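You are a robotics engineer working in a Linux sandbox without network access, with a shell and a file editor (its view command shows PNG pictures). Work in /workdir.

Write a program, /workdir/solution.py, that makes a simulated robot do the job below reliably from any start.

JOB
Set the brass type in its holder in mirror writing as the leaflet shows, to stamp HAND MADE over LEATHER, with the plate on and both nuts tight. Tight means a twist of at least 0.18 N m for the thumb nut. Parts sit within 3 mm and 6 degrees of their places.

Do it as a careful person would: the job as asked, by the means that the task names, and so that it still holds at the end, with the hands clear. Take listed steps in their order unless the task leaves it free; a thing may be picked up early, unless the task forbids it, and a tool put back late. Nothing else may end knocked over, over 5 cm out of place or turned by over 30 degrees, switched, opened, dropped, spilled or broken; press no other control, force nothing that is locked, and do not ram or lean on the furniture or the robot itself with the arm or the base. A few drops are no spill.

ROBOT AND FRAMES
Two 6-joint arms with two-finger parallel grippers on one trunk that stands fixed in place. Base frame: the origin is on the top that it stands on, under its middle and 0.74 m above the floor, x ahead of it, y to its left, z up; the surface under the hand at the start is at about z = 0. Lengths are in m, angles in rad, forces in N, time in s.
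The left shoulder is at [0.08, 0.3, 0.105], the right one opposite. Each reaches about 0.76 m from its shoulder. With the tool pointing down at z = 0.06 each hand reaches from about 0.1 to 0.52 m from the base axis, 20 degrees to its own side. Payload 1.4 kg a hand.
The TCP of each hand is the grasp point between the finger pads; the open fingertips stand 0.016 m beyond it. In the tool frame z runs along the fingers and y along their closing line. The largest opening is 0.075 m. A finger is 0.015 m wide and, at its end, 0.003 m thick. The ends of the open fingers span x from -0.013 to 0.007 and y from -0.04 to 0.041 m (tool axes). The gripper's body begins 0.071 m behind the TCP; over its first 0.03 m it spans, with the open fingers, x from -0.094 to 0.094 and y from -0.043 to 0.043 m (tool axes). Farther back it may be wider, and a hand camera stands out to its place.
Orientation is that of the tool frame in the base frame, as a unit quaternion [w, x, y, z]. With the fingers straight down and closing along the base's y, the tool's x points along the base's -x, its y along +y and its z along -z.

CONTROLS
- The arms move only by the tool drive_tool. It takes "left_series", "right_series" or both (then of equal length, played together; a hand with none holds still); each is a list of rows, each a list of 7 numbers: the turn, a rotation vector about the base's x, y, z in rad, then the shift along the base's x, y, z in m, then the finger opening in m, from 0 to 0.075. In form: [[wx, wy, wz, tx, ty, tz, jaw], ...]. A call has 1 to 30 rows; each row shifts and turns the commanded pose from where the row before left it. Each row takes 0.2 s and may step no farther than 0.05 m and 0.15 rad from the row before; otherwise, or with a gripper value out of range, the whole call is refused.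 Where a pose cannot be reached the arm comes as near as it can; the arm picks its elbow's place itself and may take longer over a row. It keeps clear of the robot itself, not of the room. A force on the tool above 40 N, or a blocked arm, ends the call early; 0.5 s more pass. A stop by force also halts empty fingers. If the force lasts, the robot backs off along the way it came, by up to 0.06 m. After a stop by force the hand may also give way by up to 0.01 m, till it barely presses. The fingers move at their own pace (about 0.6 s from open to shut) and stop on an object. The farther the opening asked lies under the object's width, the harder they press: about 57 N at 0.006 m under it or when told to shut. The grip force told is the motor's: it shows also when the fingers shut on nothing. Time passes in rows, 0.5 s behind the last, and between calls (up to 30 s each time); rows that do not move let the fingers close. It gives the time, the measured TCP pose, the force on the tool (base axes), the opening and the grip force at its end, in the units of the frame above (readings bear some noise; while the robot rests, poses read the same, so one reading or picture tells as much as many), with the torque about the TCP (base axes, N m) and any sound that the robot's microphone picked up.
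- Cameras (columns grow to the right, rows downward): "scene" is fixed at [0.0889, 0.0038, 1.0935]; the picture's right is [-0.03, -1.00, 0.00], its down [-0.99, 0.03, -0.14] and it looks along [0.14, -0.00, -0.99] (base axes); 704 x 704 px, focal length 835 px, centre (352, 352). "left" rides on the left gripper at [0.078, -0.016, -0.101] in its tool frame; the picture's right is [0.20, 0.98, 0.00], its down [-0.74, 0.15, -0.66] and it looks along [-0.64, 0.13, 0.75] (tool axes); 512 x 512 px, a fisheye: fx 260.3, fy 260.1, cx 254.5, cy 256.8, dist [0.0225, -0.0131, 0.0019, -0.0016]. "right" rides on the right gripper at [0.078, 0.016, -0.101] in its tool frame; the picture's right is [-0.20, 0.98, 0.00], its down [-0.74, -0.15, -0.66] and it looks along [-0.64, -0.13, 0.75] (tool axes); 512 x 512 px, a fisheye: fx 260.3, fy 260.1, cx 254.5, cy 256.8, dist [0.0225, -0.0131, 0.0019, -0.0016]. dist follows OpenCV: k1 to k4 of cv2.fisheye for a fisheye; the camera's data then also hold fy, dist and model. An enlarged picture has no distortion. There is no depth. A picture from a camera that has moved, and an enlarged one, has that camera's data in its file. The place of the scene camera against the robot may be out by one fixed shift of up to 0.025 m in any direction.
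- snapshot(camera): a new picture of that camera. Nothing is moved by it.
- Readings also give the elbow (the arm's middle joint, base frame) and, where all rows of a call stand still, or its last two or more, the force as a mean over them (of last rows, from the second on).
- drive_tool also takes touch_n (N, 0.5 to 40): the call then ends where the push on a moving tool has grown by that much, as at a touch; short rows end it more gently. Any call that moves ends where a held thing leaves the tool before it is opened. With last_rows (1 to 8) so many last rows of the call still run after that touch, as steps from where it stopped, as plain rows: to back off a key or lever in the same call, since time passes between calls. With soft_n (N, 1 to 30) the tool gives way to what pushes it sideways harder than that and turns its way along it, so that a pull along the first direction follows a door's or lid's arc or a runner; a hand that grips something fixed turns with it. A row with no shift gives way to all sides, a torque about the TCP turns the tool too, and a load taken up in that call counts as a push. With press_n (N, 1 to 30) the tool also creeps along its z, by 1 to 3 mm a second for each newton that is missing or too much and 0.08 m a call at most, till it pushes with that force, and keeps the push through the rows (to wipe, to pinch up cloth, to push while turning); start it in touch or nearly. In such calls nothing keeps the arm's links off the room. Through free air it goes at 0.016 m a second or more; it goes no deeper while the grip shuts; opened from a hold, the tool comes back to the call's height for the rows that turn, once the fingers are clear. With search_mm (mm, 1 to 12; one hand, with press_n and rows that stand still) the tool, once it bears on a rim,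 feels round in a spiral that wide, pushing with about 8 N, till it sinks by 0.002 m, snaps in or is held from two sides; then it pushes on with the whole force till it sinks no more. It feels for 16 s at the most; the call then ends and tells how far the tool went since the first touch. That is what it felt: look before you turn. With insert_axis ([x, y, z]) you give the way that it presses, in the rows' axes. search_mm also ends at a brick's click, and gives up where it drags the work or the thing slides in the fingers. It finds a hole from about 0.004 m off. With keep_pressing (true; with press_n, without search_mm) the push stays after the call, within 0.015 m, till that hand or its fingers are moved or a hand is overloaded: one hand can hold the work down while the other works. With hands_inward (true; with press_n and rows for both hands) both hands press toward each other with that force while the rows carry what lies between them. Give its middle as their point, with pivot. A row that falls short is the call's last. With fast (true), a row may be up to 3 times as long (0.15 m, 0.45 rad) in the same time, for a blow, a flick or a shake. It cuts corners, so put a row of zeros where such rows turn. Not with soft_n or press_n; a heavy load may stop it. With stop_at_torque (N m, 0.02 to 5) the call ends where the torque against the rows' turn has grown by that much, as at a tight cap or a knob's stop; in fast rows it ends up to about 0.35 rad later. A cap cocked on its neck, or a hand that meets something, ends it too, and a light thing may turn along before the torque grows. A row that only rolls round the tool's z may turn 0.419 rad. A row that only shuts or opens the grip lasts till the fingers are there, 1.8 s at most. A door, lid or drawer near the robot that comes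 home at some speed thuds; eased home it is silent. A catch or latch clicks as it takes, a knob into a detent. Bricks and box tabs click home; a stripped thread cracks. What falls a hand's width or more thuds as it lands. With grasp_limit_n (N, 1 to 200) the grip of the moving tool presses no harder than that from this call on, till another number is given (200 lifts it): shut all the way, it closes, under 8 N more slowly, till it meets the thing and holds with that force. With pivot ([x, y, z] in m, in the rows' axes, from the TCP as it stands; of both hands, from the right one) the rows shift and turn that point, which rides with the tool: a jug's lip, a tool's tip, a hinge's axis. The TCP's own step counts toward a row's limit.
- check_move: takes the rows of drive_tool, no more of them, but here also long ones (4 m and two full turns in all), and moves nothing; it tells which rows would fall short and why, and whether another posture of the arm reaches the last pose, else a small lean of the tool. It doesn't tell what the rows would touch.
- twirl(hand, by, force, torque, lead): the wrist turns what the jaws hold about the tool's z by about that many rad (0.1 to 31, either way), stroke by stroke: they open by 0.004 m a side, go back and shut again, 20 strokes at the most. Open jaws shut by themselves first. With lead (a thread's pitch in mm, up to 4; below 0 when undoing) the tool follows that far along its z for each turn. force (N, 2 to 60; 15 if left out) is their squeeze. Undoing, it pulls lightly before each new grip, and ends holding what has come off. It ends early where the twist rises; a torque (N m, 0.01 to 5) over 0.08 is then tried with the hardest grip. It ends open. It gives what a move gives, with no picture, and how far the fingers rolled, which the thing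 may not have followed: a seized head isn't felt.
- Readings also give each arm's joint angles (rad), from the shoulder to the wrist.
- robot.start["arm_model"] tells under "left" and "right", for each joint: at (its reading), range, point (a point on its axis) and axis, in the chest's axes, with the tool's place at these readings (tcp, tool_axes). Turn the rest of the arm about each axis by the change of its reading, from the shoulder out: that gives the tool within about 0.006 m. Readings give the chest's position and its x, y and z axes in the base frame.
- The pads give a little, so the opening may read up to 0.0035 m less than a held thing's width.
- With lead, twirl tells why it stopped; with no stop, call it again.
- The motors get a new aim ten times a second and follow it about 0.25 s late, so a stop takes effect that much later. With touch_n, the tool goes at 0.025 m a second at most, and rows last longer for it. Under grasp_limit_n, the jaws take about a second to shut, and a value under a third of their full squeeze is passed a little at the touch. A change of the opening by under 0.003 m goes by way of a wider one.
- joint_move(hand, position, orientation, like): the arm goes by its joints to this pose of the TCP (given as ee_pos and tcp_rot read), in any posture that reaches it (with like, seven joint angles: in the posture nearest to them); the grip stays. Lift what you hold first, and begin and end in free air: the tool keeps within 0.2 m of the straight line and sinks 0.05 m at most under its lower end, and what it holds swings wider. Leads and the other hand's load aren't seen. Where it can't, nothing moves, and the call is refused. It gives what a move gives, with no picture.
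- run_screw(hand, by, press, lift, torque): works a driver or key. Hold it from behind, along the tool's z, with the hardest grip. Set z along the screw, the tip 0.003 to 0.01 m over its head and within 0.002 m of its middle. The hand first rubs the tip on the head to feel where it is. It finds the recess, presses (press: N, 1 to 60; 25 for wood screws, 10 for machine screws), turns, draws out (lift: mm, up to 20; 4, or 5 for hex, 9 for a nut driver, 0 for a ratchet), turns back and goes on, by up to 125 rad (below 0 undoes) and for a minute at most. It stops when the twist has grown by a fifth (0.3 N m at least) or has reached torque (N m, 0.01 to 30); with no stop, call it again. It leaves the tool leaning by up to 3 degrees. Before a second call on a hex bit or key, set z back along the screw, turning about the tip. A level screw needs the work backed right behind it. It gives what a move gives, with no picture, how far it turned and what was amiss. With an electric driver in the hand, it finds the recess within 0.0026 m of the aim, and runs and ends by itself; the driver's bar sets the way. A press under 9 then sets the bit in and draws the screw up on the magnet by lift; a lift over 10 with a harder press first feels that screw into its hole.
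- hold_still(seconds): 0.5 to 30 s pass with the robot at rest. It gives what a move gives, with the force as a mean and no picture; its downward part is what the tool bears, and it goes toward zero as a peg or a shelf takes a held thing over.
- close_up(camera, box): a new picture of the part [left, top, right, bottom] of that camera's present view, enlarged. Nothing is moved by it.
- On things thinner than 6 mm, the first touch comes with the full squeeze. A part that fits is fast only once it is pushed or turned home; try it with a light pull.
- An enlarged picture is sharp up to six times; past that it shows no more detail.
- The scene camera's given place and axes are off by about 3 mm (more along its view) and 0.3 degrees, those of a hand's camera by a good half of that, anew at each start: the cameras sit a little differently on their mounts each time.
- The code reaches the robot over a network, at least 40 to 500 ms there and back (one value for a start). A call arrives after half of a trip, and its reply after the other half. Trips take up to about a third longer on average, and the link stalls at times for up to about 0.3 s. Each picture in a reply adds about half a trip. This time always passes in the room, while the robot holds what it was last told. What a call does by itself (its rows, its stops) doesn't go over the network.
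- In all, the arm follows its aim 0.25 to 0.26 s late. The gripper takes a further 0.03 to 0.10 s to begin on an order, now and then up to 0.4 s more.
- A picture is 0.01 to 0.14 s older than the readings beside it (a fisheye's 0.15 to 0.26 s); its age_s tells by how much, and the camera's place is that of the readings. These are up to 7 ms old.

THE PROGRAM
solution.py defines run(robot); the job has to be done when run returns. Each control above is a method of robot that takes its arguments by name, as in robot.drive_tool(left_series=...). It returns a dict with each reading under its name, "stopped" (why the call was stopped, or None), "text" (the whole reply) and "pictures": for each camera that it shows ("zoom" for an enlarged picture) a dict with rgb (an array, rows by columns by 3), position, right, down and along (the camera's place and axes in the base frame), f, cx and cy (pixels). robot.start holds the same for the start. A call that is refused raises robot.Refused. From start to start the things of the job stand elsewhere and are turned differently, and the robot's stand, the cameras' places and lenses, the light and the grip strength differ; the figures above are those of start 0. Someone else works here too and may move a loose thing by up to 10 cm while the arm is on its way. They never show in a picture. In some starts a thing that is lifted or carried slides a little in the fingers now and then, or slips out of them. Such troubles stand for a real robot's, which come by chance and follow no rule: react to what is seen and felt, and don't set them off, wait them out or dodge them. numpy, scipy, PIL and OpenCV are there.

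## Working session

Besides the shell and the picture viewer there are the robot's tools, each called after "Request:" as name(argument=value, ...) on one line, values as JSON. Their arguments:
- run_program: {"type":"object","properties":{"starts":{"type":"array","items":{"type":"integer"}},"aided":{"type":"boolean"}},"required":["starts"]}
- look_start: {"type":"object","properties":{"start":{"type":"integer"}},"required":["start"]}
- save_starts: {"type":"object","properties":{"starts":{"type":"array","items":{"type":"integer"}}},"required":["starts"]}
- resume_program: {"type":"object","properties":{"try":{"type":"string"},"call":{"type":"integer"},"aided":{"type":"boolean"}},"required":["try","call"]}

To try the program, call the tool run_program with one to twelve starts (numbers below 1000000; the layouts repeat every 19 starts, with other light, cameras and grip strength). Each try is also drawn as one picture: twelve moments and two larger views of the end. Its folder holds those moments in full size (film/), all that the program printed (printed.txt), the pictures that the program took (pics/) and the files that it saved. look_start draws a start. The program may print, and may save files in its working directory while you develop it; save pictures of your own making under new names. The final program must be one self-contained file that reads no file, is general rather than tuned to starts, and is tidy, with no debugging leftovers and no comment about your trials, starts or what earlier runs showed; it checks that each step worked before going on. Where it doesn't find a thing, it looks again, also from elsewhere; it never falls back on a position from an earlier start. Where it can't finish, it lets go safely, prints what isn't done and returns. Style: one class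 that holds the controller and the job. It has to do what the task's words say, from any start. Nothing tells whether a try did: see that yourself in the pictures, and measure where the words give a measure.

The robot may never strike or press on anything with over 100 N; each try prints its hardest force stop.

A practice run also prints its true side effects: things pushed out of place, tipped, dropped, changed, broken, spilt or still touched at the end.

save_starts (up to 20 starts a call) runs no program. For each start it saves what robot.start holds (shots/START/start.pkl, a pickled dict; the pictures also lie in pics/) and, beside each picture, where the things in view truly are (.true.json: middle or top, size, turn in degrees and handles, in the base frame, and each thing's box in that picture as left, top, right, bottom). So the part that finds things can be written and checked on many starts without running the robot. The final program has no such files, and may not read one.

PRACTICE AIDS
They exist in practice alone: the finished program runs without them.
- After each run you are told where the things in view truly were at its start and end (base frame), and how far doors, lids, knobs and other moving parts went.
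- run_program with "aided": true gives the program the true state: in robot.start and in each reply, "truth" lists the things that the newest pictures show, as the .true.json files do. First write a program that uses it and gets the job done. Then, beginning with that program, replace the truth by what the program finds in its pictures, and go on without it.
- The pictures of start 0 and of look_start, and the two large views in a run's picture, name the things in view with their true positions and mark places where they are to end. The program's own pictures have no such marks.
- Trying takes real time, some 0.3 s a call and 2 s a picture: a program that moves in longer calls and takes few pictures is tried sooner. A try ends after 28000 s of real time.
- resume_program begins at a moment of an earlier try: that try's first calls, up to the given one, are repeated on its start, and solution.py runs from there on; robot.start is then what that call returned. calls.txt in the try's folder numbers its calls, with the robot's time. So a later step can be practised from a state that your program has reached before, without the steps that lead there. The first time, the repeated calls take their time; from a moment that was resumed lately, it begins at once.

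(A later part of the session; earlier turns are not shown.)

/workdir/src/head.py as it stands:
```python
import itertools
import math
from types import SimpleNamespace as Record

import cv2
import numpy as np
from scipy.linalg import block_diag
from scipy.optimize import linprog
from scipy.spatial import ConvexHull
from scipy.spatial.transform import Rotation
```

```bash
                eye = true_camera(arm, q)[:3, 3]
                if (steep := unit(eye - point)[2]) > 0.6 and not hidden(self.solids(), point[None] + 0.02 * UP, eye)[0]:
                    found.append((steep, q))
        return [q for _, q in sorted(found, key=lambda f: -f[0])]

    def calibrate(self, arm):
        """Finds how far the arm truly is from its readings, from views of the holder and the plate."""
        tilt = 0.1 if self.holder[2, 2] > 0.9999 else 0.5
        marks = [Record(shape=self.dressed_holder(), pose=self.holder, cov=spread((0.001, 0.001, 0.0005), (tilt, tilt, 0.2)))]
        if self.plate and self.plate.on_bars and not self.plate_on:
            marks.append(Record(shape=PLATE, pose=self.plate.pose, cov=spread((0.0015, 0.0015, 0.0007), 0.25)))
        places = [apply(mark.pose, (x, 0, 0)) for mark in marks for x in (0, -0.08, 0.08)]
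        options = [q for place in places for q in self.viewpoints(arm, place, 0.045)]
        visited, sightings, of_holder = [], [], []
        self.park(but=arm)
        while options and len(visited) < 12 and len({id(q) for q, _, _ in sightings}) < 6:
            visited.append(max(options, key=lambda q: min(np.linalg.norm((q - v) * (2, 2, 2, 1, 1, 0.7)) for v in visited))
                           if visited else options[0])
            self.travel(arm, visited[-1], WIDE_OPEN)
            view = self.look(arm)
            view.blockers += placed(self.leaflet, LEAFLET.solids) + POLE[:2] + ARM_BASES
            doubt = (0.018, 3.5, 200) if len(sightings) < 4 else (0.008, 2, 80)
            for k, mark in enumerate(marks):
                fit = find_near(view, mark.shape, mark.pose, *doubt)
                note("cal", arm.name, k, "share %.2f" % fit.share, getattr(fit, "count", 0), (twist_of(inv(mark.pose) @ fit.pose) * MMDEG).round(1) if fit.share else "")
                shot("cal", view, [(mark.shape, fit.pose if fit.share else mark.pose)])
                if fit.share > 0.6 and fit.count > 150:
                    of_holder += [(changed(view), fit.pose)] * (k == 0)
                    sightings.append((arm.q, k, changed(fit, pose=inv(view.pose) @ fit.pose)))
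                    solve_arm(arm, marks, sightings)
                    view.pose = true_camera(arm, arm.q)
        while len(sightings) >= 4:
            x, _ = solve_arm(arm, marks, sightings)
            misfits = [sighting_error(arm, q, marks[k], fit.pose, np.r_[arm.error, x[len(arm.error):].reshape(-1, 6)[k]])
                       for q, k, fit in sightings]
            worst = np.linalg.norm(np.array(misfits) / np.repeat([0.003, 0.025], 3), axis=1)
            note("misfits", worst.round(2), (arm.error * 1000).round(0))
            if worst.max() < 1:
                self.orient_holder(of_holder)
                arm.calibrated = True
                return
            del sightings[worst.argmax()]
        arm.error, arm.from_world = np.zeros_like(arm.error), np.eye(4)
        raise Trouble(f"the {arm.name} arm is not calibrated")

    def sweep(self, views):
        """Looks with the hands' cameras at the places that these views do not show, till nothing is missing."""
        cells = apply(self.slab, box_corners(np.arange(-0.5, 0.51, 0.025), np.arange(-0.3, 0.23, 0.025), (0,)))
        cells[:, 2] = floor_under(self.slab, cells) + 0.008
        cells = cells[(distance(self.solids(), cells) > 0.005) & (cells[:, 0] > 0.0)]

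        def unseen(view, points):
            inside = ((points[:, :2] > view.low) & (points[:, :2] < view.high)).all(1)
            clear = [in_sight(view, points + d) for d in box_corners((-0.01, 0.01), (-0.01, 0.01), (0.004,))]
            return points[~(inside & np.all(clear, axis=0))]

        for view in views:
            cells = unseen(view, cells)
        for _ in range(40):
            if not len(cells) or not self.missing():
                break
            likely = np.exp(-np.maximum(beyond(self.slab, SLAB_HALF, cells) - 0.05, 0) / 0.03)
            near = np.linalg.norm(cells[:, None] - cells, axis=2) < 0.07
            current = next((arm.side for arm in self.arms if not arm.parked), 0)
            k = np.argmax(near @ likely * np.where(cells[:, 1] * current < 0, 0.4, 1))
            arm = self.arms[0 if cells[k, 1] > 0 else 1]
            options, middle, before = self.viewpoints(arm, cells[k], 0.025), cells[k], len(cells)
            if options:
                self.park(but=arm)
                self.travel(arm, options[0], WIDE_OPEN)
                view = self.look(arm, middle + at_height(ring(0.095), 0.01))
                view = changed(self.among(view, middle, 0.1), low=middle[:2] - 0.09, high=middle[:2] + 0.09)
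                found = [part for part in small_parts([view], self.slab)
                         if all(apart(part.pose, known.pose) > 0.016 for known in self.parts)]
                self.parts += found
                note("sweep", middle.round(3), len(cells), [(p.letter or p.kind.name, p.pose[:3, 3].round(3).tolist()) for p in found])
                shot("sweep", view, [(p.kind.shape, p.pose) for p in found])
                cells = unseen(view, cells)
            cells = cells[np.linalg.norm(cells - middle, axis=1) > 0.03]

    def relocate(self, arm, part):
        """Finds a loose part anew from close by; gives how much higher than its floor it seems to the arm."""
        kind, before = part.kind, part.pose
        if kind is PLATE_KIND:
            fit = find_near(view := self.look(arm), PLATE, before, 0.006, 1.5, 40)
            fit.score, fit.letter = fit.share, None
        else:
            middle = before[:3, 3]
            view = self.among(self.look(arm, middle + box_corners(*[(-0.024, 0.024)] * 3)), middle, 0.03, part)
            fit = part_at(view, kind, middle, floors_at(view, self.slab, middle, 0.014), 0.016, FROM_HAND)
        note("relocate", part.letter, getattr(fit, "letter", 0), "score %.2f" % fit.score, (twist_of(inv(before) @ fit.pose) * MMDEG).round(1) if fit.score > 0 else "")
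        shot("rel", view, [(PIECES[fit.letter] if kind is PIECE_KIND else kind.shape, fit.pose)] if fit.score > 0 else [])
        if fit.score < 0.55:
            raise Trouble(f"a {kind.name} is not where it was")
        part.pose = fit.pose
        if kind is PLATE_KIND:
            return 0.0
        if part.letter and not fit.letter and angle(before[:3, 2], fit.pose[:3, 2]) < 0.5:
            part.pose = fit.pose @ (HALF_TURN if before[:3, 1] @ fit.pose[:3, 1] < 0 else np.eye(4))
        else:
            part.letter = fit.letter
        lowest = apply(part.pose, kind.corners)[:, 2].min()
        above = lowest - min((0.0, SLAB_TOP), key=lambda floor: abs(lowest - floor))
        part.pose = shift(z=-above) @ part.pose
        return above

    def fit_held(self, arm, view):
        """Measures how the part sits in the fingers."""
        held, part = arm.held, arm.held.part
        shape = PIECES[part.letter] if part.kind is PIECE_KIND else part.kind.shape
        upright = pose(DOWN)
        near = in_frame(view, upright @ inv(view.tool))
        T, doubt = upright @ held.pose, ((0.003, 0.002, 0.003), (1.5, 6, 1.5))
        fit = refine([near], shape, T, upright_spread(T, *doubt), 0.0012)
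        if fit.share < 0.75:
            pad = shift(*DOWN @ PAD)
            poses = [shift(z=dz) @ pad @ pose(ry(a)) @ inv(pad) @ T for dz in (0, -0.003, 0.003, -0.007)
                     for a in np.radians(np.arange(-36, 37, 4 if part.kind is PLATE_KIND else 6))]
            fit = best_of([fit] + [refine([near], shape, B, upright_spread(B, *doubt), 0.0012) for _, B in
                                   search(near, shape, poses, 0.012, max(0.0004, pixel_size(near, T[:3, 3])), 5)])
        note("held share %.2f n %d" % (fit.share, fit.count), (twist_of(inv(held.pose) @ inv(upright) @ fit.pose) * MMDEG).round(2), "y %.2f" % (1000 * fit.pose[1, 3]))
        if fit.share < 0.5:
            shot("heldbad", view, [(shape, view.tool @ held.pose)])
            raise Trouble(f"the {part.kind.name} is not seen in the fingers")
        held.pose = inv(upright) @ fit.pose

    def inspect(self, arm):
        """Looks at the part that has been picked up, and reads its letter where the face shows."""
        held, part = arm.held, arm.held.part
        T = true_tool(arm, arm.q) @ held.pose
        view = self.look(arm, None if part.kind is PLATE_KIND else T[:3, 3] + box_corners(*[(-0.02, 0.02)] * 3))
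        self.fit_held(arm, view)
        T = view.tool @ held.pose
        shot("held", view, [(PIECES[part.letter] if part.kind is PIECE_KIND else part.kind.shape, T)])
        if part.kind is PIECE_KIND and T[:3, 2] @ unit(view.pose[:3, 3] - T[:3, 3]) > 0.35:
            likeness, letter, turned = read_letter(view, T)[0]
            note("held letter", part.letter, letter, "%.2f" % likeness)
            if likeness > 0.75 and abs(turned[:3, 0] @ T[:3, 0]) > 0.9:
                part.letter, held.pose = letter, inv(view.tool) @ turned

    def fit_holder(self, view):
        fit = find_near(view, self.dressed_holder(), self.holder, 0.003, 0.7, 8)
        note("holder share %.2f" % fit.share, getattr(fit, "count", 0), (twist_of(inv(self.holder) @ fit.pose) * MMDEG).round(2) if fit.share else "")
        if fit.share < 0.5:
            shot("holderbad", view, [(self.dressed_holder(), self.holder)])
            raise Trouble("the holder is not where it was")
        self.holder = fit.pose

    def sight(self, arm, seat):
        """Measures the held part and the holder in one picture; gives the part's pose over its seat."""
        held, part = arm.held, arm.held.part
        middle = (true_tool(arm, arm.q) @ held.pose)[:3, 3]
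        points = np.r_[middle + box_corners(*[(-0.016, 0.016)] * 3),
                       apply(self.holder, seat[:3, 3] * (1, 1, 0) + at_height(ring(0.042), 0))]
        view = self.look(arm, None if part.kind is PLATE_KIND else points)
        self.fit_held(arm, view if part.kind is PLATE_KIND else self.among(view, middle, 0.02, part))
        T = view.tool @ held.pose
        self.fit_holder(changed(view, blockers=view.blockers + placed(T, part.kind.shape.solids, 0.0007)))
        shot("sight", view, [(PIECES[part.letter] if part.kind is PIECE_KIND else part.kind.shape, T), (self.dressed_holder(), self.holder)])
        return inv(self.holder @ seat) @ T
E
cat > src/i_plan.py <<'E'

    # ------------------------------------------------------------ planning

    def seats(self, part):
        """The free seats on the holder that the part may take, as (place, pose)."""
        if part.kind is PLATE_KIND:
            return [(None, PLATE_SEAT), (None, PLATE_SEAT @ HALF_TURN)]
        if part.kind is NUT_KIND:
            return [(stud, seat @ pose(R)) for stud, seat in NUT_SEATS.items() if stud not in self.nuts_on
                    for R in headings(np.eye(3), 360, 30)]
        turns = [np.eye(4)] + [HALF_TURN] * (part.letter in SAME_HALF_TURNED)
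        free = [pocket for pocket, letter in POCKETS.items() if pocket not in self.filled and part.letter in (letter, None)]
        return [(pocket, PIECE_SEATS[pocket] @ T) for pocket in free[:3] for T in turns]

    def stages(self, part):
        """The ways of putting the part down, at the freest spot of each zone of the table."""
        kind = part.kind
        local = box_corners(np.arange(-0.32, 0.321, 0.01), np.arange(-0.23, 0.1, 0.01), (0,))
        cells = apply(self.slab, local)
        cells[:, 2] = floor_under(self.slab, cells)
        things = [s for s in self.solids(part) if distance([s], apply(self.slab, (0, 0, -0.006))) > 0]
        room = stacked(things + placed(self.slab, BARS))
        free = np.minimum(gaps(room, cells + 0.011 * UP), abs(beyond(self.slab, SLAB_HALF, cells)) + 0.012)
        worth = np.minimum(free, 0.06) - 0.05 * np.linalg.norm(cells - self.holder[:3, 3], axis=1)
        worth += self.unrest * 0.02 * self.random.random(len(cells))
        zones = (local[:, 0] + 0.325) // 0.13 * 2 + (local[:, 1] > -SLAB_HALF[1])
        best = [np.argmax(np.where(zones == zone, worth, -1)) for zone in np.unique(zones)]
        radius = np.linalg.norm(kind.corners[:, :2], axis=1).max()
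        return [Record(pose=resting(kind.corners, R, cells[k], cells[k, 2]), rest=rest, floor=cells[k, 2],
                       cost=0.5 * np.linalg.norm(cells[k] - part.pose[:3, 3]) + 0.01 / min(free[k], 0.06))
                for k in best if free[k] > radius + 0.02
                for rest, base in enumerate(kind.rests[:3]) for R in headings(base, 360, 30)]

    def strain(self, arm, T, opening, room):
        """How near to its limits and to obstacles the arm comes on its way down to T; infinite if too near."""
        low = readings_for(arm, T)
        if leeway(low) < 0.07 or leeway(high := readings_for(arm, shift(z=HOVER) @ T)) < 0.07:
            return np.inf
        gap = np.inf
        for q in (low, 0.7 * low + 0.3 * high, high):
            if (gap := min(gap, self.clearance(arm, q, opening, room))) < 0.0005:
                return np.inf
        return 0.04 / min(leeway(low), leeway(high)) + 0.0006 / gap + self.unrest * self.random.random()

    def best_target(self, task, arm, grip, moves):
        """The cheapest place for a part in this grip: its seat, or a stage from which fewer moves seat it."""
        best, kind = Record(cost=np.inf), task.part.kind
        if moves == 1:
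            for place, seat in self.seats(task.part):
                R = seat[:3, :3] @ grip.pose[:3, :3]
                if abs(R[2, 1]) < 0.2 and kind.leans[0] < math.atan2(-R[2, 0], -R[2, 2]) < kind.leans[1]:
                    T = self.holder @ shift(z=kind.release) @ seat @ grip.pose
                    cost = self.strain(arm, T, grip.width + 0.008, task.room)
                    best = Record(cost=cost, place=place, seat=seat) if cost < best.cost else best
            return best
        for stage in task.stages:
            known = task.costs.get((id(stage), moves - 1), 0.0)
            if stage.rest and moves == 2 or 1 + stage.cost + known >= best.cost:
                continue
            T = setting_down(kind, stage, grip.pose)
            cost = np.inf if T is None else 1 + stage.cost + self.strain(arm, T @ grip.pose, grip.width + GAP, task.room)
            if cost < best.cost:
                if (id(stage), moves - 1) not in task.costs:
                    task.costs[id(stage), moves - 1] = self.best_grip(task, stage.pose, kind.grips[stage.rest], moves - 1).cost
                cost += task.costs[id(stage), moves - 1] + angle(T[:3, 2], stage.pose[:3, 2])
                best = Record(cost=cost, stage=stage, pose=T, seat=None) if cost < best.cost else best
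        return best

    def best_grip(self, task, T, grips, moves, from_here=False):
        """The cheapest grip on the part at the pose T from which that many moves seat it."""
        best = Record(cost=np.inf)
        for grip, arm in itertools.product(sorted(grips, key=lambda grip: grip.cost), self.arms):
            key, cost = (id(grip), arm.name, moves), grip.cost
            if from_here:
                cost += 0.4 * arm.parked + 0.06 * abs(readings_for(arm, T @ grip.pose) - arm.q).sum()
            if cost + task.costs.get(key, moves - 1) < best.cost:
                cost += self.strain(arm, T @ grip.pose, grip.width + GAP, task.room)
                if cost + moves - 1 < best.cost:
                    if key not in task.costs:
                        task.costs[key] = self.best_target(task, arm, grip, moves).cost
                    if cost + task.costs[key] < best.cost:
                        best = Record(cost=cost + task.costs[key], part=task.part, arm=arm, grip=grip, moves=moves)
        return best

    def task_for(self, part, moves):
        return Record(part=part, room=self.obstacles(without=part), costs={}, stages=self.stages(part) if moves > 1 else [])

    def plan(self, parts):
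        """The part that takes the fewest moves, with the arm and the grip for the first of them; or None."""
        for moves in (1, 2, 3, 4):
            best = Record(cost=np.inf)
            for part in sorted(parts, key=lambda part: min(apart(part.pose, true_tool(arm, arm.q)) + arm.parked
                                                           for arm in self.arms)):
                grips = grips_on(part.kind, part.pose[:3, :3])
                best = min(best, self.best_grip(self.task_for(part, moves), part.pose, grips, moves, True),
                           key=lambda plan: plan.cost)
                if moves > 1 and best.cost < np.inf:
                    break
            if best.cost < np.inf:
                return best
        return None

    def target_for(self, arm, first=1):
        """Where the held part goes next."""
        held = arm.held
        grip = Record(pose=inv(held.pose), width=held.width)
        for moves in range(first, 5):
            best = self.best_target(self.task_for(held.part, moves), arm, grip, moves)
            if best.cost < np.inf:
                return best
        return None
E
cat > src/j_job.py <<'E'

    # ------------------------------------------------------------ handling

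    def take(self, plan):
        """Picks the planned part up; gives the arm, or None if a closer look tells against it."""
        part = plan.part
        for _ in range(4):
            arm = plan.arm
            self.park(but=arm)
            note("take", part.letter or part.kind.name, arm.name, "moves", plan.moves, "cost %.2f" % plan.cost, part.pose[:3, 3].round(3), "tool", tool_note(part.pose @ plan.grip.pose))
            self.travel(arm, readings_for(arm, shift(z=HOVER) @ part.pose @ plan.grip.pose), plan.grip.width + GAP)
            above = self.relocate(arm, part)
            if not self.seats(part) or (plan := self.plan([part])) is None:
                return None
            T = shift(z=above) @ part.pose @ plan.grip.pose
            way = twist_of(inv(true_tool(arm, arm.q)) @ shift(z=HOVER) @ T)
            if plan.arm is arm and np.linalg.norm(way[:3]) < 0.02 and np.linalg.norm(way[3:]) < 0.3:
                break
        else:
            raise Trouble(f"no grip on a {part.kind.name} is settled on")
        arm.aim, arm.jaw = arm.q, plan.grip.width + GAP
        self.move(arm, shift(z=0.03) @ T, touch_n=15)
        self.settle(arm, shift(z=0.03) @ T, 0.0015)
        self.move(arm, T, touch_n=12)
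        off = apart(true_tool(arm, arm.q), T)
        note("down off", (twist_of(inv(T) @ true_tool(arm, arm.q)) * MMDEG).round(1))
        if off > 0.004:
            raise Trouble(f"the fingers did not get round a {part.kind.name}")
        self.settle(arm, T, 0.0015)
        self.grip(arm, 0.0)
        note("width %.1f of %.1f" % (arm.width * 1000, plan.grip.width * 1000))
        if not -0.005 < arm.width - plan.grip.width < 0.0045:
            self.grip(arm, plan.grip.width + GAP)
            raise Trouble(f"the grip missed a {part.kind.name}")
        arm.held = Record(part=part, pose=inv(plan.grip.pose), width=plan.grip.width)
        self.lift(arm, HOVER)
        self.inspect(arm)
        return arm

    def let_go(self, arm, opening):
        """Opens the fingers by that much and lifts the hand clear."""
        opening, arm.held = min(arm.held.width + opening, WIDE_OPEN), None
        self.grip(arm, opening)
        self.lift(arm, HOVER)

    def put_down(self, arm, target):
        """Stands the held part on the table and finds it again there."""
        part, T = arm.held.part, target.pose @ inv(arm.held.pose)
        note("stage", target.stage.rest, target.pose[:3, 3].round(3), "tip %.0f" % np.degrees(angle(target.pose[:3, 2], target.stage.pose[:3, 2])), tool_note(T))
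        self.travel(arm, readings_for(arm, shift(z=HOVER) @ T))
        self.inspect(arm)
        T = target.pose @ inv(arm.held.pose)
        arm.aim = arm.q
        if not self.move(arm, shift(z=0.007) @ T, touch_n=12) and apart(true_tool(arm, arm.q), T) > 0.012:
            raise Trouble("something is in the way where a part was to stand")
        self.move(arm, shift(z=-0.003) @ T, step=0.003, touch_n=5)
        note("set down at", (twist_of(inv(T) @ true_tool(arm, arm.q)) * MMDEG).round(1))
        part.pose = target.stage.pose
        self.let_go(arm, GAP)
        self.relocate(arm, part)

    def insert(self, arm, seat):
        """Lowers the held part into its seat, steering by the hand's camera; gives its pose over the seat."""
        kind = arm.held.part.kind
        feet = kind.corners[kind.corners[:, 2] < kind.corners[:, 2].min() + 1e-4]

        def tool_at(height, aside=(0.0, 0.0)):
            return self.holder @ shift(*aside, height) @ seat @ inv(arm.held.pose)

        self.travel(arm, readings_for(arm, tool_at(max(0.032, kind.entry + 0.018))))
        over = self.sight(arm, seat)
        for aside in [(0, 0), (0, 0), *ring(0.0008, 6)[[0, 3, 1, 4, 2, 5]]]:
            for _ in range(5):
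                miss = abs(apply(over, feet) - feet - (*(seat[:3, :3].T @ (*aside, 0))[:2], 0))[:, :2].max()
                note("over", (twist_of(over) * MMDEG).round(2), "miss %.2f" % (miss * 1000))
                if over[2, 3] < kind.entry + 0.005 and miss < 0.0007:
                    break
                arm.aim = arm.q
                self.move(arm, tool_at(kind.entry + max(0.002, 0.3 * (over[2, 3] - kind.entry)), aside), rest=2)
                over = self.sight(arm, seat)
            arm.aim = arm.q
            self.move(arm, tool_at(kind.release, aside), step=0.003, touch_n=12)
            over = self.sight(arm, seat)
            note("pushed", (twist_of(over) * MMDEG).round(2))
            if over[2, 3] < kind.inside and abs(over[:2, 3]).max() < 0.002:
                return over
            self.move(arm, tool_at(kind.entry + 0.006))
            over = self.sight(arm, seat)
        raise Trouble(f"a {kind.name} does not go into its seat")

    def set_piece(self, arm, target):
        part = arm.held.part
        self.insert(arm, target.seat)
        self.let_go(arm, 0.008)
        self.parts.remove(part)
        self.filled.add(target.place)
        if not self.is_seated(arm, target.place):
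            self.filled.remove(target.place)
            raise Trouble("a piece is not home in its pocket")

    def is_seated(self, arm, pocket):
        """Whether the hand's camera shows the right piece home in this pocket."""
        seat = PIECE_SEATS[pocket]
        view = self.look(arm, apply(self.holder @ seat, at_height(ring(0.045), 0)))
        self.fit_holder(view)
        T = self.holder @ seat
        others = [s for other in self.filled - {pocket} for s in placed(PIECE_SEATS[other], PIECES[None].solids)]
        view.blockers += placed(self.holder, others + HOLDER.solids)
        fit = refine([view], PIECES[POCKETS[pocket]], T, spread((0.001, 0.001, 0.003), 2), 0.001)
        off = twist_of(inv(T) @ fit.pose)
        likeness, letter, _ = read_letter(view, fit.pose)[0]
        note("seated", POCKETS[pocket], "share %.2f" % fit.share, (off * MMDEG).round(2), letter, "%.2f" % likeness)
        shot("seated", view, [(PIECES[POCKETS[pocket]], fit.pose)])
        return fit.share > 0.55 and np.linalg.norm(off[:3]) < 0.002 and np.linalg.norm(off[3:]) < 0.08

    def set_plate(self, arm, target):
        self.insert(arm, target.seat)
        self.let_go(arm, 0.012)
        self.plate_on = True

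    def set_nut(self, arm, target):
        part = arm.held.part
        self.insert(arm, target.seat)
        for _ in range(4):
            reply = self.take_readings(self.robot.twirl(hand=arm.name, by=20.0, force=15, torque=0.3, lead=1.0))
            note("twirl", reply["text"][:1500], (twist_of(inv(self.holder @ NUT_SEATS[target.place]) @ true_tool(arm, arm.q)) * MMDEG).round(1))
            shot("twirl", self.look(arm, apply(self.holder @ target.seat, at_height(ring(0.03), 0))), [])
            arm.aim, arm.jaw = arm.q, arm.width
        self.let_go(arm, GAP)
        self.parts.remove(part)
        self.nuts_on[target.place] = True

    # ------------------------------------------------------------ the job

    def wanted(self):
        """The parts that may be handled next: the type first, then the plate, then the nuts."""
        if len(self.filled) < len(POCKETS):
            pieces = [part for part in self.parts if part.kind is PIECE_KIND and self.seats(part)]
            read = [part for part in pieces if part.letter]
            return read if len(read) >= len(POCKETS) - len(self.filled) else pieces
        if not self.plate_on:
            return [self.plate] if self.plate else []
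        return [part for part in self.parts if part.kind is NUT_KIND]

    def undone(self):
        """What is still to do, in words."""
        empty = [letter for pocket, letter in POCKETS.items() if pocket not in self.filled]
        loose = len(STUDS) - sum(self.nuts_on.values())
        return [f"set the type {' '.join(empty)}"] * bool(empty) + ["put the plate on"] * (not self.plate_on) \
            + [f"tighten {loose} of the nuts"] * bool(loose)

    def step(self):
        """Moves one part: into its seat, or to where it can be gripped for that."""
        if (plan := self.plan(self.wanted())) is None:
            raise Trouble("no part that is needed is found within reach")
        if (arm := self.take(plan)) is None:
            return
        part = arm.held.part
        unread = part.kind is PIECE_KIND and part.letter is None
        if (target := self.target_for(arm, 1 + unread)) is None:
            raise Trouble(f"there is no place for a {part.kind.name} as it is held")
        if target.seat is None:
            self.put_down(arm, target)
        else:
            note("seat", target.place, tool_note(self.holder @ target.seat @ inv(arm.held.pose)))
            {"piece": self.set_piece, "plate": self.set_plate, "nut": self.set_nut}[part.kind.name](arm, target)
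            self.unrest = 0.0

    def recover(self):
        """Brings the hands up and empty after a step has failed."""
        for arm in self.arms:
            if arm.parked:
                continue
            arm.aim = arm.q
            if true_tool(arm, arm.q)[2, 3] < 0.07:
                self.move(arm, shift(z=0.035) @ true_tool(arm, arm.q))
            if arm.held and (target := self.target_for(arm, 2)):
                self.put_down(arm, target)

    def run(self):
        self.swing_aside()
        surveyed, failures = False, 0
        for _ in range(150):
            try:
                if not surveyed:
                    self.recover()
                    self.survey()
                    surveyed = True
                if not self.undone():
                    break
                self.step()
            except Trouble as trouble:
                note("TROUBLE", trouble)
                surveyed, failures, self.unrest = False, failures + 1, self.unrest + 0.3
                if failures > MOST_FAILURES:
                    break
        self.park()
        print("Not done: " + "; ".join(self.undone()) if self.undone() else "The type is set and clamped.")


def run(robot):
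    TypeSetter(robot).run()
E
sed -i 's/^AT_REST = .*/&\nFROM_HAND = ((0.004, 0.004, 0.002), (1, 1, 6))/' src/e_find.py
cat > dev/notes.py <<'E'


# ---- dev only
import time, os, pickle, traceback
MMDEG=np.array([1e3]*3+[180/np.pi]*3); MOST_FAILURES=4
DEV=Record(t=0,n=0,t0=time.time(),robot=None,keep=set(),truth=None)
np.set_printoptions(suppress=True,linewidth=200)
def note(*a):
    with open('log.txt','a') as f: print('%d %.0f/%.0f'%(DEV.n,DEV.t,time.time()-DEV.t0),*a,file=f)
def tool_note(T): return 'pitch %.0f side %.0f head %.0f'%(np.degrees(math.atan2(-T[2,0],-T[2,2])),np.degrees(math.asin(T[2,1])),np.degrees(math.atan2(T[1,0],T[0,0])))
def shot(name,view,items):
    im=cv2.resize(np.ascontiguousarray(view.rgb[:,:,::-1]),None,fx=1.5,fy=1.5,interpolation=cv2.INTER_CUBIC)
    for (shape,T),col in zip(items,itertools.cycle([(0,0,255),(0,255,0)])):
        P=seen_edges(view,shape,T)[0]
        for p in (pixels(view,apply(T,P))+.5)*1.5-.5 if len(P) else (): cv2.circle(im,tuple(np.round(p*8).astype(int)),9,col,-1,cv2.LINE_AA,3)
    cv2.imwrite('s%04d_%s.jpg'%(DEV.n,name),im,[1,85])
    if name in DEV.keep or name.endswith('bad'): pickle.dump(({k:v for k,v in vars(view).items() if k!='smooth'},[T for _,T in items]),open('v%04d_%s.pkl'%(DEV.n,name),'wb'))
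class Spy:
    def __init__(s,r): s.r=r; s.start=r.start; s.Refused=r.Refused
    def __getattr__(s,k):
        def f(**kw):
            r=getattr(s.r,k)(**kw); DEV.n+=1; DEV.t=r.get('time_s',DEV.t); DEV.last=r
            return r
        return f
def run(robot):
    job=TypeSetter(Spy(robot))
    try: main(job)
    except Exception: note(traceback.format_exc()); print('CRASH',traceback.format_exc()[-600:])
def main(job): job.run()
E
cat > tools/build.sh <<'E'
#!/bin/sh
# build.sh [dev files...]: dev build;  build.sh final: the clean program
cd /workdir
if [ "$1" = final ]; then cat src/head.py src/[a-z]_*.py | grep -vE '^\s*(note|shot)\(' > solution.py
else cat src/head.py src/[a-z]_*.py dev/notes.py "$@" > solution.py; fi
python3 -c "import ast;ast.parse(open('/workdir/solution.py').read())" && wc -l solution.py
E
chmod +x tools/build.sh
cat > dev/few.py <<'E'
DEV.keep={'sight','seated','held','rel','cal'}
def main(job):
    job.swing_aside(); job.survey()
    for _ in range(4): job.step()
E
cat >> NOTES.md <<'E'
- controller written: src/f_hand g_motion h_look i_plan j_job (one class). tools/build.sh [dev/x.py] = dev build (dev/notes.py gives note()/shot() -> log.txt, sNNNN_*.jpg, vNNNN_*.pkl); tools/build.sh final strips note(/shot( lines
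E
tools/build.sh dev/few.py && cat > /tmp/p1.py <<'E'
import sys; sys.path.insert(0,'/workdir/tools')
from lib import *
exec(open('/workdir/dev/notes.py').read())
def note(*a): 
    if VERB: print(*a)
def shot(*a): pass
VERB=0
class Fake:
    def __init__(s,L): s.start=L['start']; s.L=L
    def snapshot(s,camera): return s.L['snap']
    def close_up(s,camera,box):
        c=np.array([box[0]+box[2],box[1]+box[3]])/2; v=view_of(s.L['snap']['pictures']['scene'])
        def mid(t): 
            w=view_of(t[2]); return (w.size/2-w.centre)/w.focal*v.focal+v.centre
        return {'pictures':{'zoom':min(s.L['tiles'],key=lambda t:np.linalg.norm(mid(t)-c))[2]}}
for s,fn in scenes().items():
    if str(s) not in sys.argv[1:]: continue
    L=pickle.load(open(fn,'rb')); job=TypeSetter(Fake(L)); job.take_readings(L['park'])
    for a in job.arms: a.parked=a.calibrated=True
    job.sweep=lambda v:None
    job.survey()
    pickle.dump(dict(slab=job.slab,leaflet=job.leaflet,holder=job.holder,plate=job.plate.pose,parts=[(p.kind.name,p.pose,p.letter) for p in job.parts]),open(f'/tmp/lay{s}.pkl','wb')); print(s,job.missing(),np.degrees(math.atan2(job.holder[1,0],job.holder[0,0])).round(),flush=True)
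E
(python3 /tmp/p1.py 0 1 2 3 4 5 6 7 & python3 /tmp/p1.py 8 9 10 12 13 15 16 18; wait) 2>&1 | tail -30
```

```text
1735 solution.py
Traceback (most recent call last):
  File "/tmp/p1.py", line 2, in <module>
    from lib import *
  File "/workdir/tools/lib.py", line 6, in <module>
    for _f in ['/workdir/src/head.py']+sorted(glob.glob('/workdir/src/[a-z]_*.py')): exec(compile(open(_f).read(),_f,'exec'))
                                                                                          ~~~~~~~^^^^^^^^^^^^^^^^^^^^^^^^^^^
  File "/workdir/src/h_look.py", line 4
    def picture(self, name, lens, points=None, rim=0):
IndentationError: unexpected indent
Traceback (most recent call last):
  File "/tmp/p1.py", line 2, in <module>
    from lib import *
  File "/workdir/tools/lib.py", line 6, in <module>
    for _f in ['/workdir/src/head.py']+sorted(glob.glob('/workdir/src/[a-z]_*.py')): exec(compile(open(_f).read(),_f,'exec'))
                                                                                          ~~~~~~~^^^^^^^^^^^^^^^^^^^^^^^^^^^
  File "/workdir/src/h_look.py", line 4
    def picture(self, name, lens, points=None, rim=0):
IndentationError: unexpected indent
```

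```bash
cd /workdir && ls -la . src dev tools && wc -l src/*.py && cat tools/build.sh tools/lib.py dev/notes.py dev/few.py
```

```text
.:
total 176
drwxr-xr-x  9 agent agent  4096 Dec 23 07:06 .
drwxr-xr-x 22 root  root   4096 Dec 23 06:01 ..
-rw-r--r--  1 agent agent  1782 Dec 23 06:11 base_dev.py
drwxr-xr-x  2 agent agent  4096 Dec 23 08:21 dev
-rw-r--r--  1 agent agent  1593 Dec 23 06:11 e1.py
-rw-r--r--  1 agent agent  2663 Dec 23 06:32 e2.py
-rw-r--r--  1 agent agent  1618 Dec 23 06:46 e3.py
-rw-r--r--  1 agent agent  2071 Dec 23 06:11 kin.py
drwxr-xr-x  2 agent agent  4096 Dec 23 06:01 pics
drwxr-xr-x 30 agent agent  4096 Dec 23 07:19 runs
drwxr-xr-x 21 agent agent  4096 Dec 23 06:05 shots
-rw-r--r--  1 agent agent 89955 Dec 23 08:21 solution.py
drwxr-xr-x  2 agent agent  4096 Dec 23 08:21 src
drwxr-xr-x  3 agent agent  4096 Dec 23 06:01 start0
drwxr-xr-x  2 agent agent  4096 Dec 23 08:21 tools
-rw-r--r--  1 agent agent  2203 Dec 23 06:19 trk.py
-rw-r--r--  1 agent agent 20859 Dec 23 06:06 truth_all.txt

dev:
total 24
drwxr-xr-x 2 agent agent 4096 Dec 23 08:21 .
drwxr-xr-x 9 agent agent 4096 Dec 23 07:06 ..
-rw-r--r-- 1 agent agent 1235 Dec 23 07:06 collect.py
-rw-r--r-- 1 agent agent  132 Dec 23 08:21 few.py
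-rw-r--r-- 1 agent agent 1589 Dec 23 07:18 fric.py
-rw-r--r-- 1 agent agent 1567 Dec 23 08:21 notes.py

src:
total 120
drwxr-xr-x 2 agent agent  4096 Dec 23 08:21 .
drwxr-xr-x 9 agent agent  4096 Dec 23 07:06 ..
-rw-r--r-- 1 agent agent  7055 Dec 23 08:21 a_geom.py
-rw-r--r-- 1 agent agent  5821 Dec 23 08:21 b_parts.py
-rw-r--r-- 1 agent agent  9612 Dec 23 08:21 c_vision.py
-rw-r--r-- 1 agent agent  4530 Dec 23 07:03 d_arm.py
-rw-r--r-- 1 agent agent 10620 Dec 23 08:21 e_find.py
-rw-r--r-- 1 agent agent  6323 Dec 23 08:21 f_hand.py
-rw-r--r-- 1 agent agent  9311 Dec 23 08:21 g_motion.py
-rw-r--r-- 1 agent agent 18015 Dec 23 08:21 h_look.py
-rw-r--r-- 1 agent agent   259 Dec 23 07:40 head.py
-rw-r--r-- 1 agent agent  6677 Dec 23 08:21 i_plan.py
-rw-r--r-- 1 agent agent 10033 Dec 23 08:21 j_job.py

tools:
total 24
drwxr-xr-x 2 agent agent 4096 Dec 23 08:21 .
drwxr-xr-x 9 agent agent 4096 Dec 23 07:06 ..
-rwxr-xr-x 1 agent agent  361 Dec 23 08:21 build.sh
-rw-r--r-- 1 agent agent 1365 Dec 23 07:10 lib.py
-rw-r--r-- 1 agent agent  753 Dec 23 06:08 mont.py
-rw-r--r-- 1 agent agent 1067 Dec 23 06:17 u.py
  212 src/a_geom.py
   83 src/b_parts.py
  192 src/c_vision.py
   98 src/d_arm.py
  220 src/e_find.py
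  108 src/f_hand.py
  173 src/g_motion.py
  291 src/h_look.py
   12 src/head.py
  111 src/i_plan.py
  202 src/j_job.py
 1702 total
#!/bin/sh
# build.sh [dev files...]: dev build;  build.sh final: the clean program
cd /workdir
if [ "$1" = final ]; then cat src/head.py src/[a-z]_*.py | grep -vE '^\s*(note|shot)\(' > solution.py
else cat src/head.py src/[a-z]_*.py dev/notes.py "$@" > solution.py; fi
python3 -c "import ast;ast.parse(open('/workdir/solution.py').read())" && wc -l solution.py
import os; os.environ['OMP_NUM_THREADS']='1'; os.environ['OPENBLAS_NUM_THREADS']='1'
import glob, sys, pickle, json, time
sys.path.insert(0,'/workdir/tools')
from mont import mont
from u import load
for _f in ['/workdir/src/head.py']+sorted(glob.glob('/workdir/src/[a-z]_*.py')): exec(compile(open(_f).read(),_f,'exec'))
def quatR(q): return Rotation.from_quat([q[1],q[2],q[3],q[0]]).as_matrix()
def draw(view,shape,T,size=400,pad=1.3,im=None,col=(0,255,0)):
    P,_,_=seen_edges(view,shape,T); P=P if len(P) else shape.points; uv=pixels(view,apply(T,P)); ok=in_view(view,uv)
    if ok.any(): uv=uv[ok]
    c=(uv.min(0)+uv.max(0))/2; h=max((uv.max(0)-uv.min(0)).max()/2*pad,10); s=size/(2*h)
    M=np.array([[s,0,size/2-s*c[0]],[0,s,size/2-s*c[1]]]); im=cv2.warpAffine(np.ascontiguousarray(view.rgb[:,:,::-1]),M,(size,size),flags=cv2.INTER_CUBIC)
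    im=(255*(im/255.)**0.75).astype(np.uint8)
    for p in uv@M[:,:2].T+M[:,2]: cv2.circle(im,tuple(np.round(p*8).astype(int)),7,(0,0,255),-1,cv2.LINE_AA,3)
    return im
def label(im,t): cv2.putText(im,str(t),(3,im.shape[0]-6),0,.45,(0,255,255),1); return im
def closed(o,z): return at_height(np.r_[o,o[:1]],z)

np.set_printoptions(precision=4,suppress=True,linewidth=170)
def scenes(): return dict(sorted({int(f.split('start')[1].split('/')[0]):f for f in glob.glob('/workdir/runs/00[78]_start*/log.pkl')}.items()))


# ---- dev only
import time, os, pickle, traceback
MMDEG=np.array([1e3]*3+[180/np.pi]*3); MOST_FAILURES=4
DEV=Record(t=0,n=0,t0=time.time(),robot=None,keep=set(),truth=None)
np.set_printoptions(suppress=True,linewidth=200)
def note(*a):
    with open('log.txt','a') as f: print('%d %.0f/%.0f'%(DEV.n,DEV.t,time.time()-DEV.t0),*a,file=f)
def tool_note(T): return 'pitch %.0f side %.0f head %.0f'%(np.degrees(math.atan2(-T[2,0],-T[2,2])),np.degrees(math.asin(T[2,1])),np.degrees(math.atan2(T[1,0],T[0,0])))
def shot(name,view,items):
    im=cv2.resize(np.ascontiguousarray(view.rgb[:,:,::-1]),None,fx=1.5,fy=1.5,interpolation=cv2.INTER_CUBIC)
    for (shape,T),col in zip(items,itertools.cycle([(0,0,255),(0,255,0)])):
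        P=seen_edges(view,shape,T)[0]
        for p in (pixels(view,apply(T,P))+.5)*1.5-.5 if len(P) else (): cv2.circle(im,tuple(np.round(p*8).astype(int)),9,col,-1,cv2.LINE_AA,3)
    cv2.imwrite('s%04d_%s.jpg'%(DEV.n,name),im,[1,85])
    if name in DEV.keep or name.endswith('bad'): pickle.dump(({k:v for k,v in vars(view).items() if k!='smooth'},[T for _,T in items]),open('v%04d_%s.pkl'%(DEV.n,name),'wb'))
class Spy:
    def __init__(s,r): s.r=r; s.start=r.start; s.Refused=r.Refused
    def __getattr__(s,k):
        def f(**kw):
            r=getattr(s.r,k)(**kw); DEV.n+=1; DEV.t=r.get('time_s',DEV.t); DEV.last=r
            return r
        return f
def run(robot):
    job=TypeSetter(Spy(robot))
    try: main(job)
    except Exception: note(traceback.format_exc()); print('CRASH',traceback.format_exc()[-600:])
def main(job): job.run()
DEV.keep={'sight','seated','held','rel','cal'}
def main(job):
    job.swing_aside(); job.survey()
    for _ in range(4): job.step()
```

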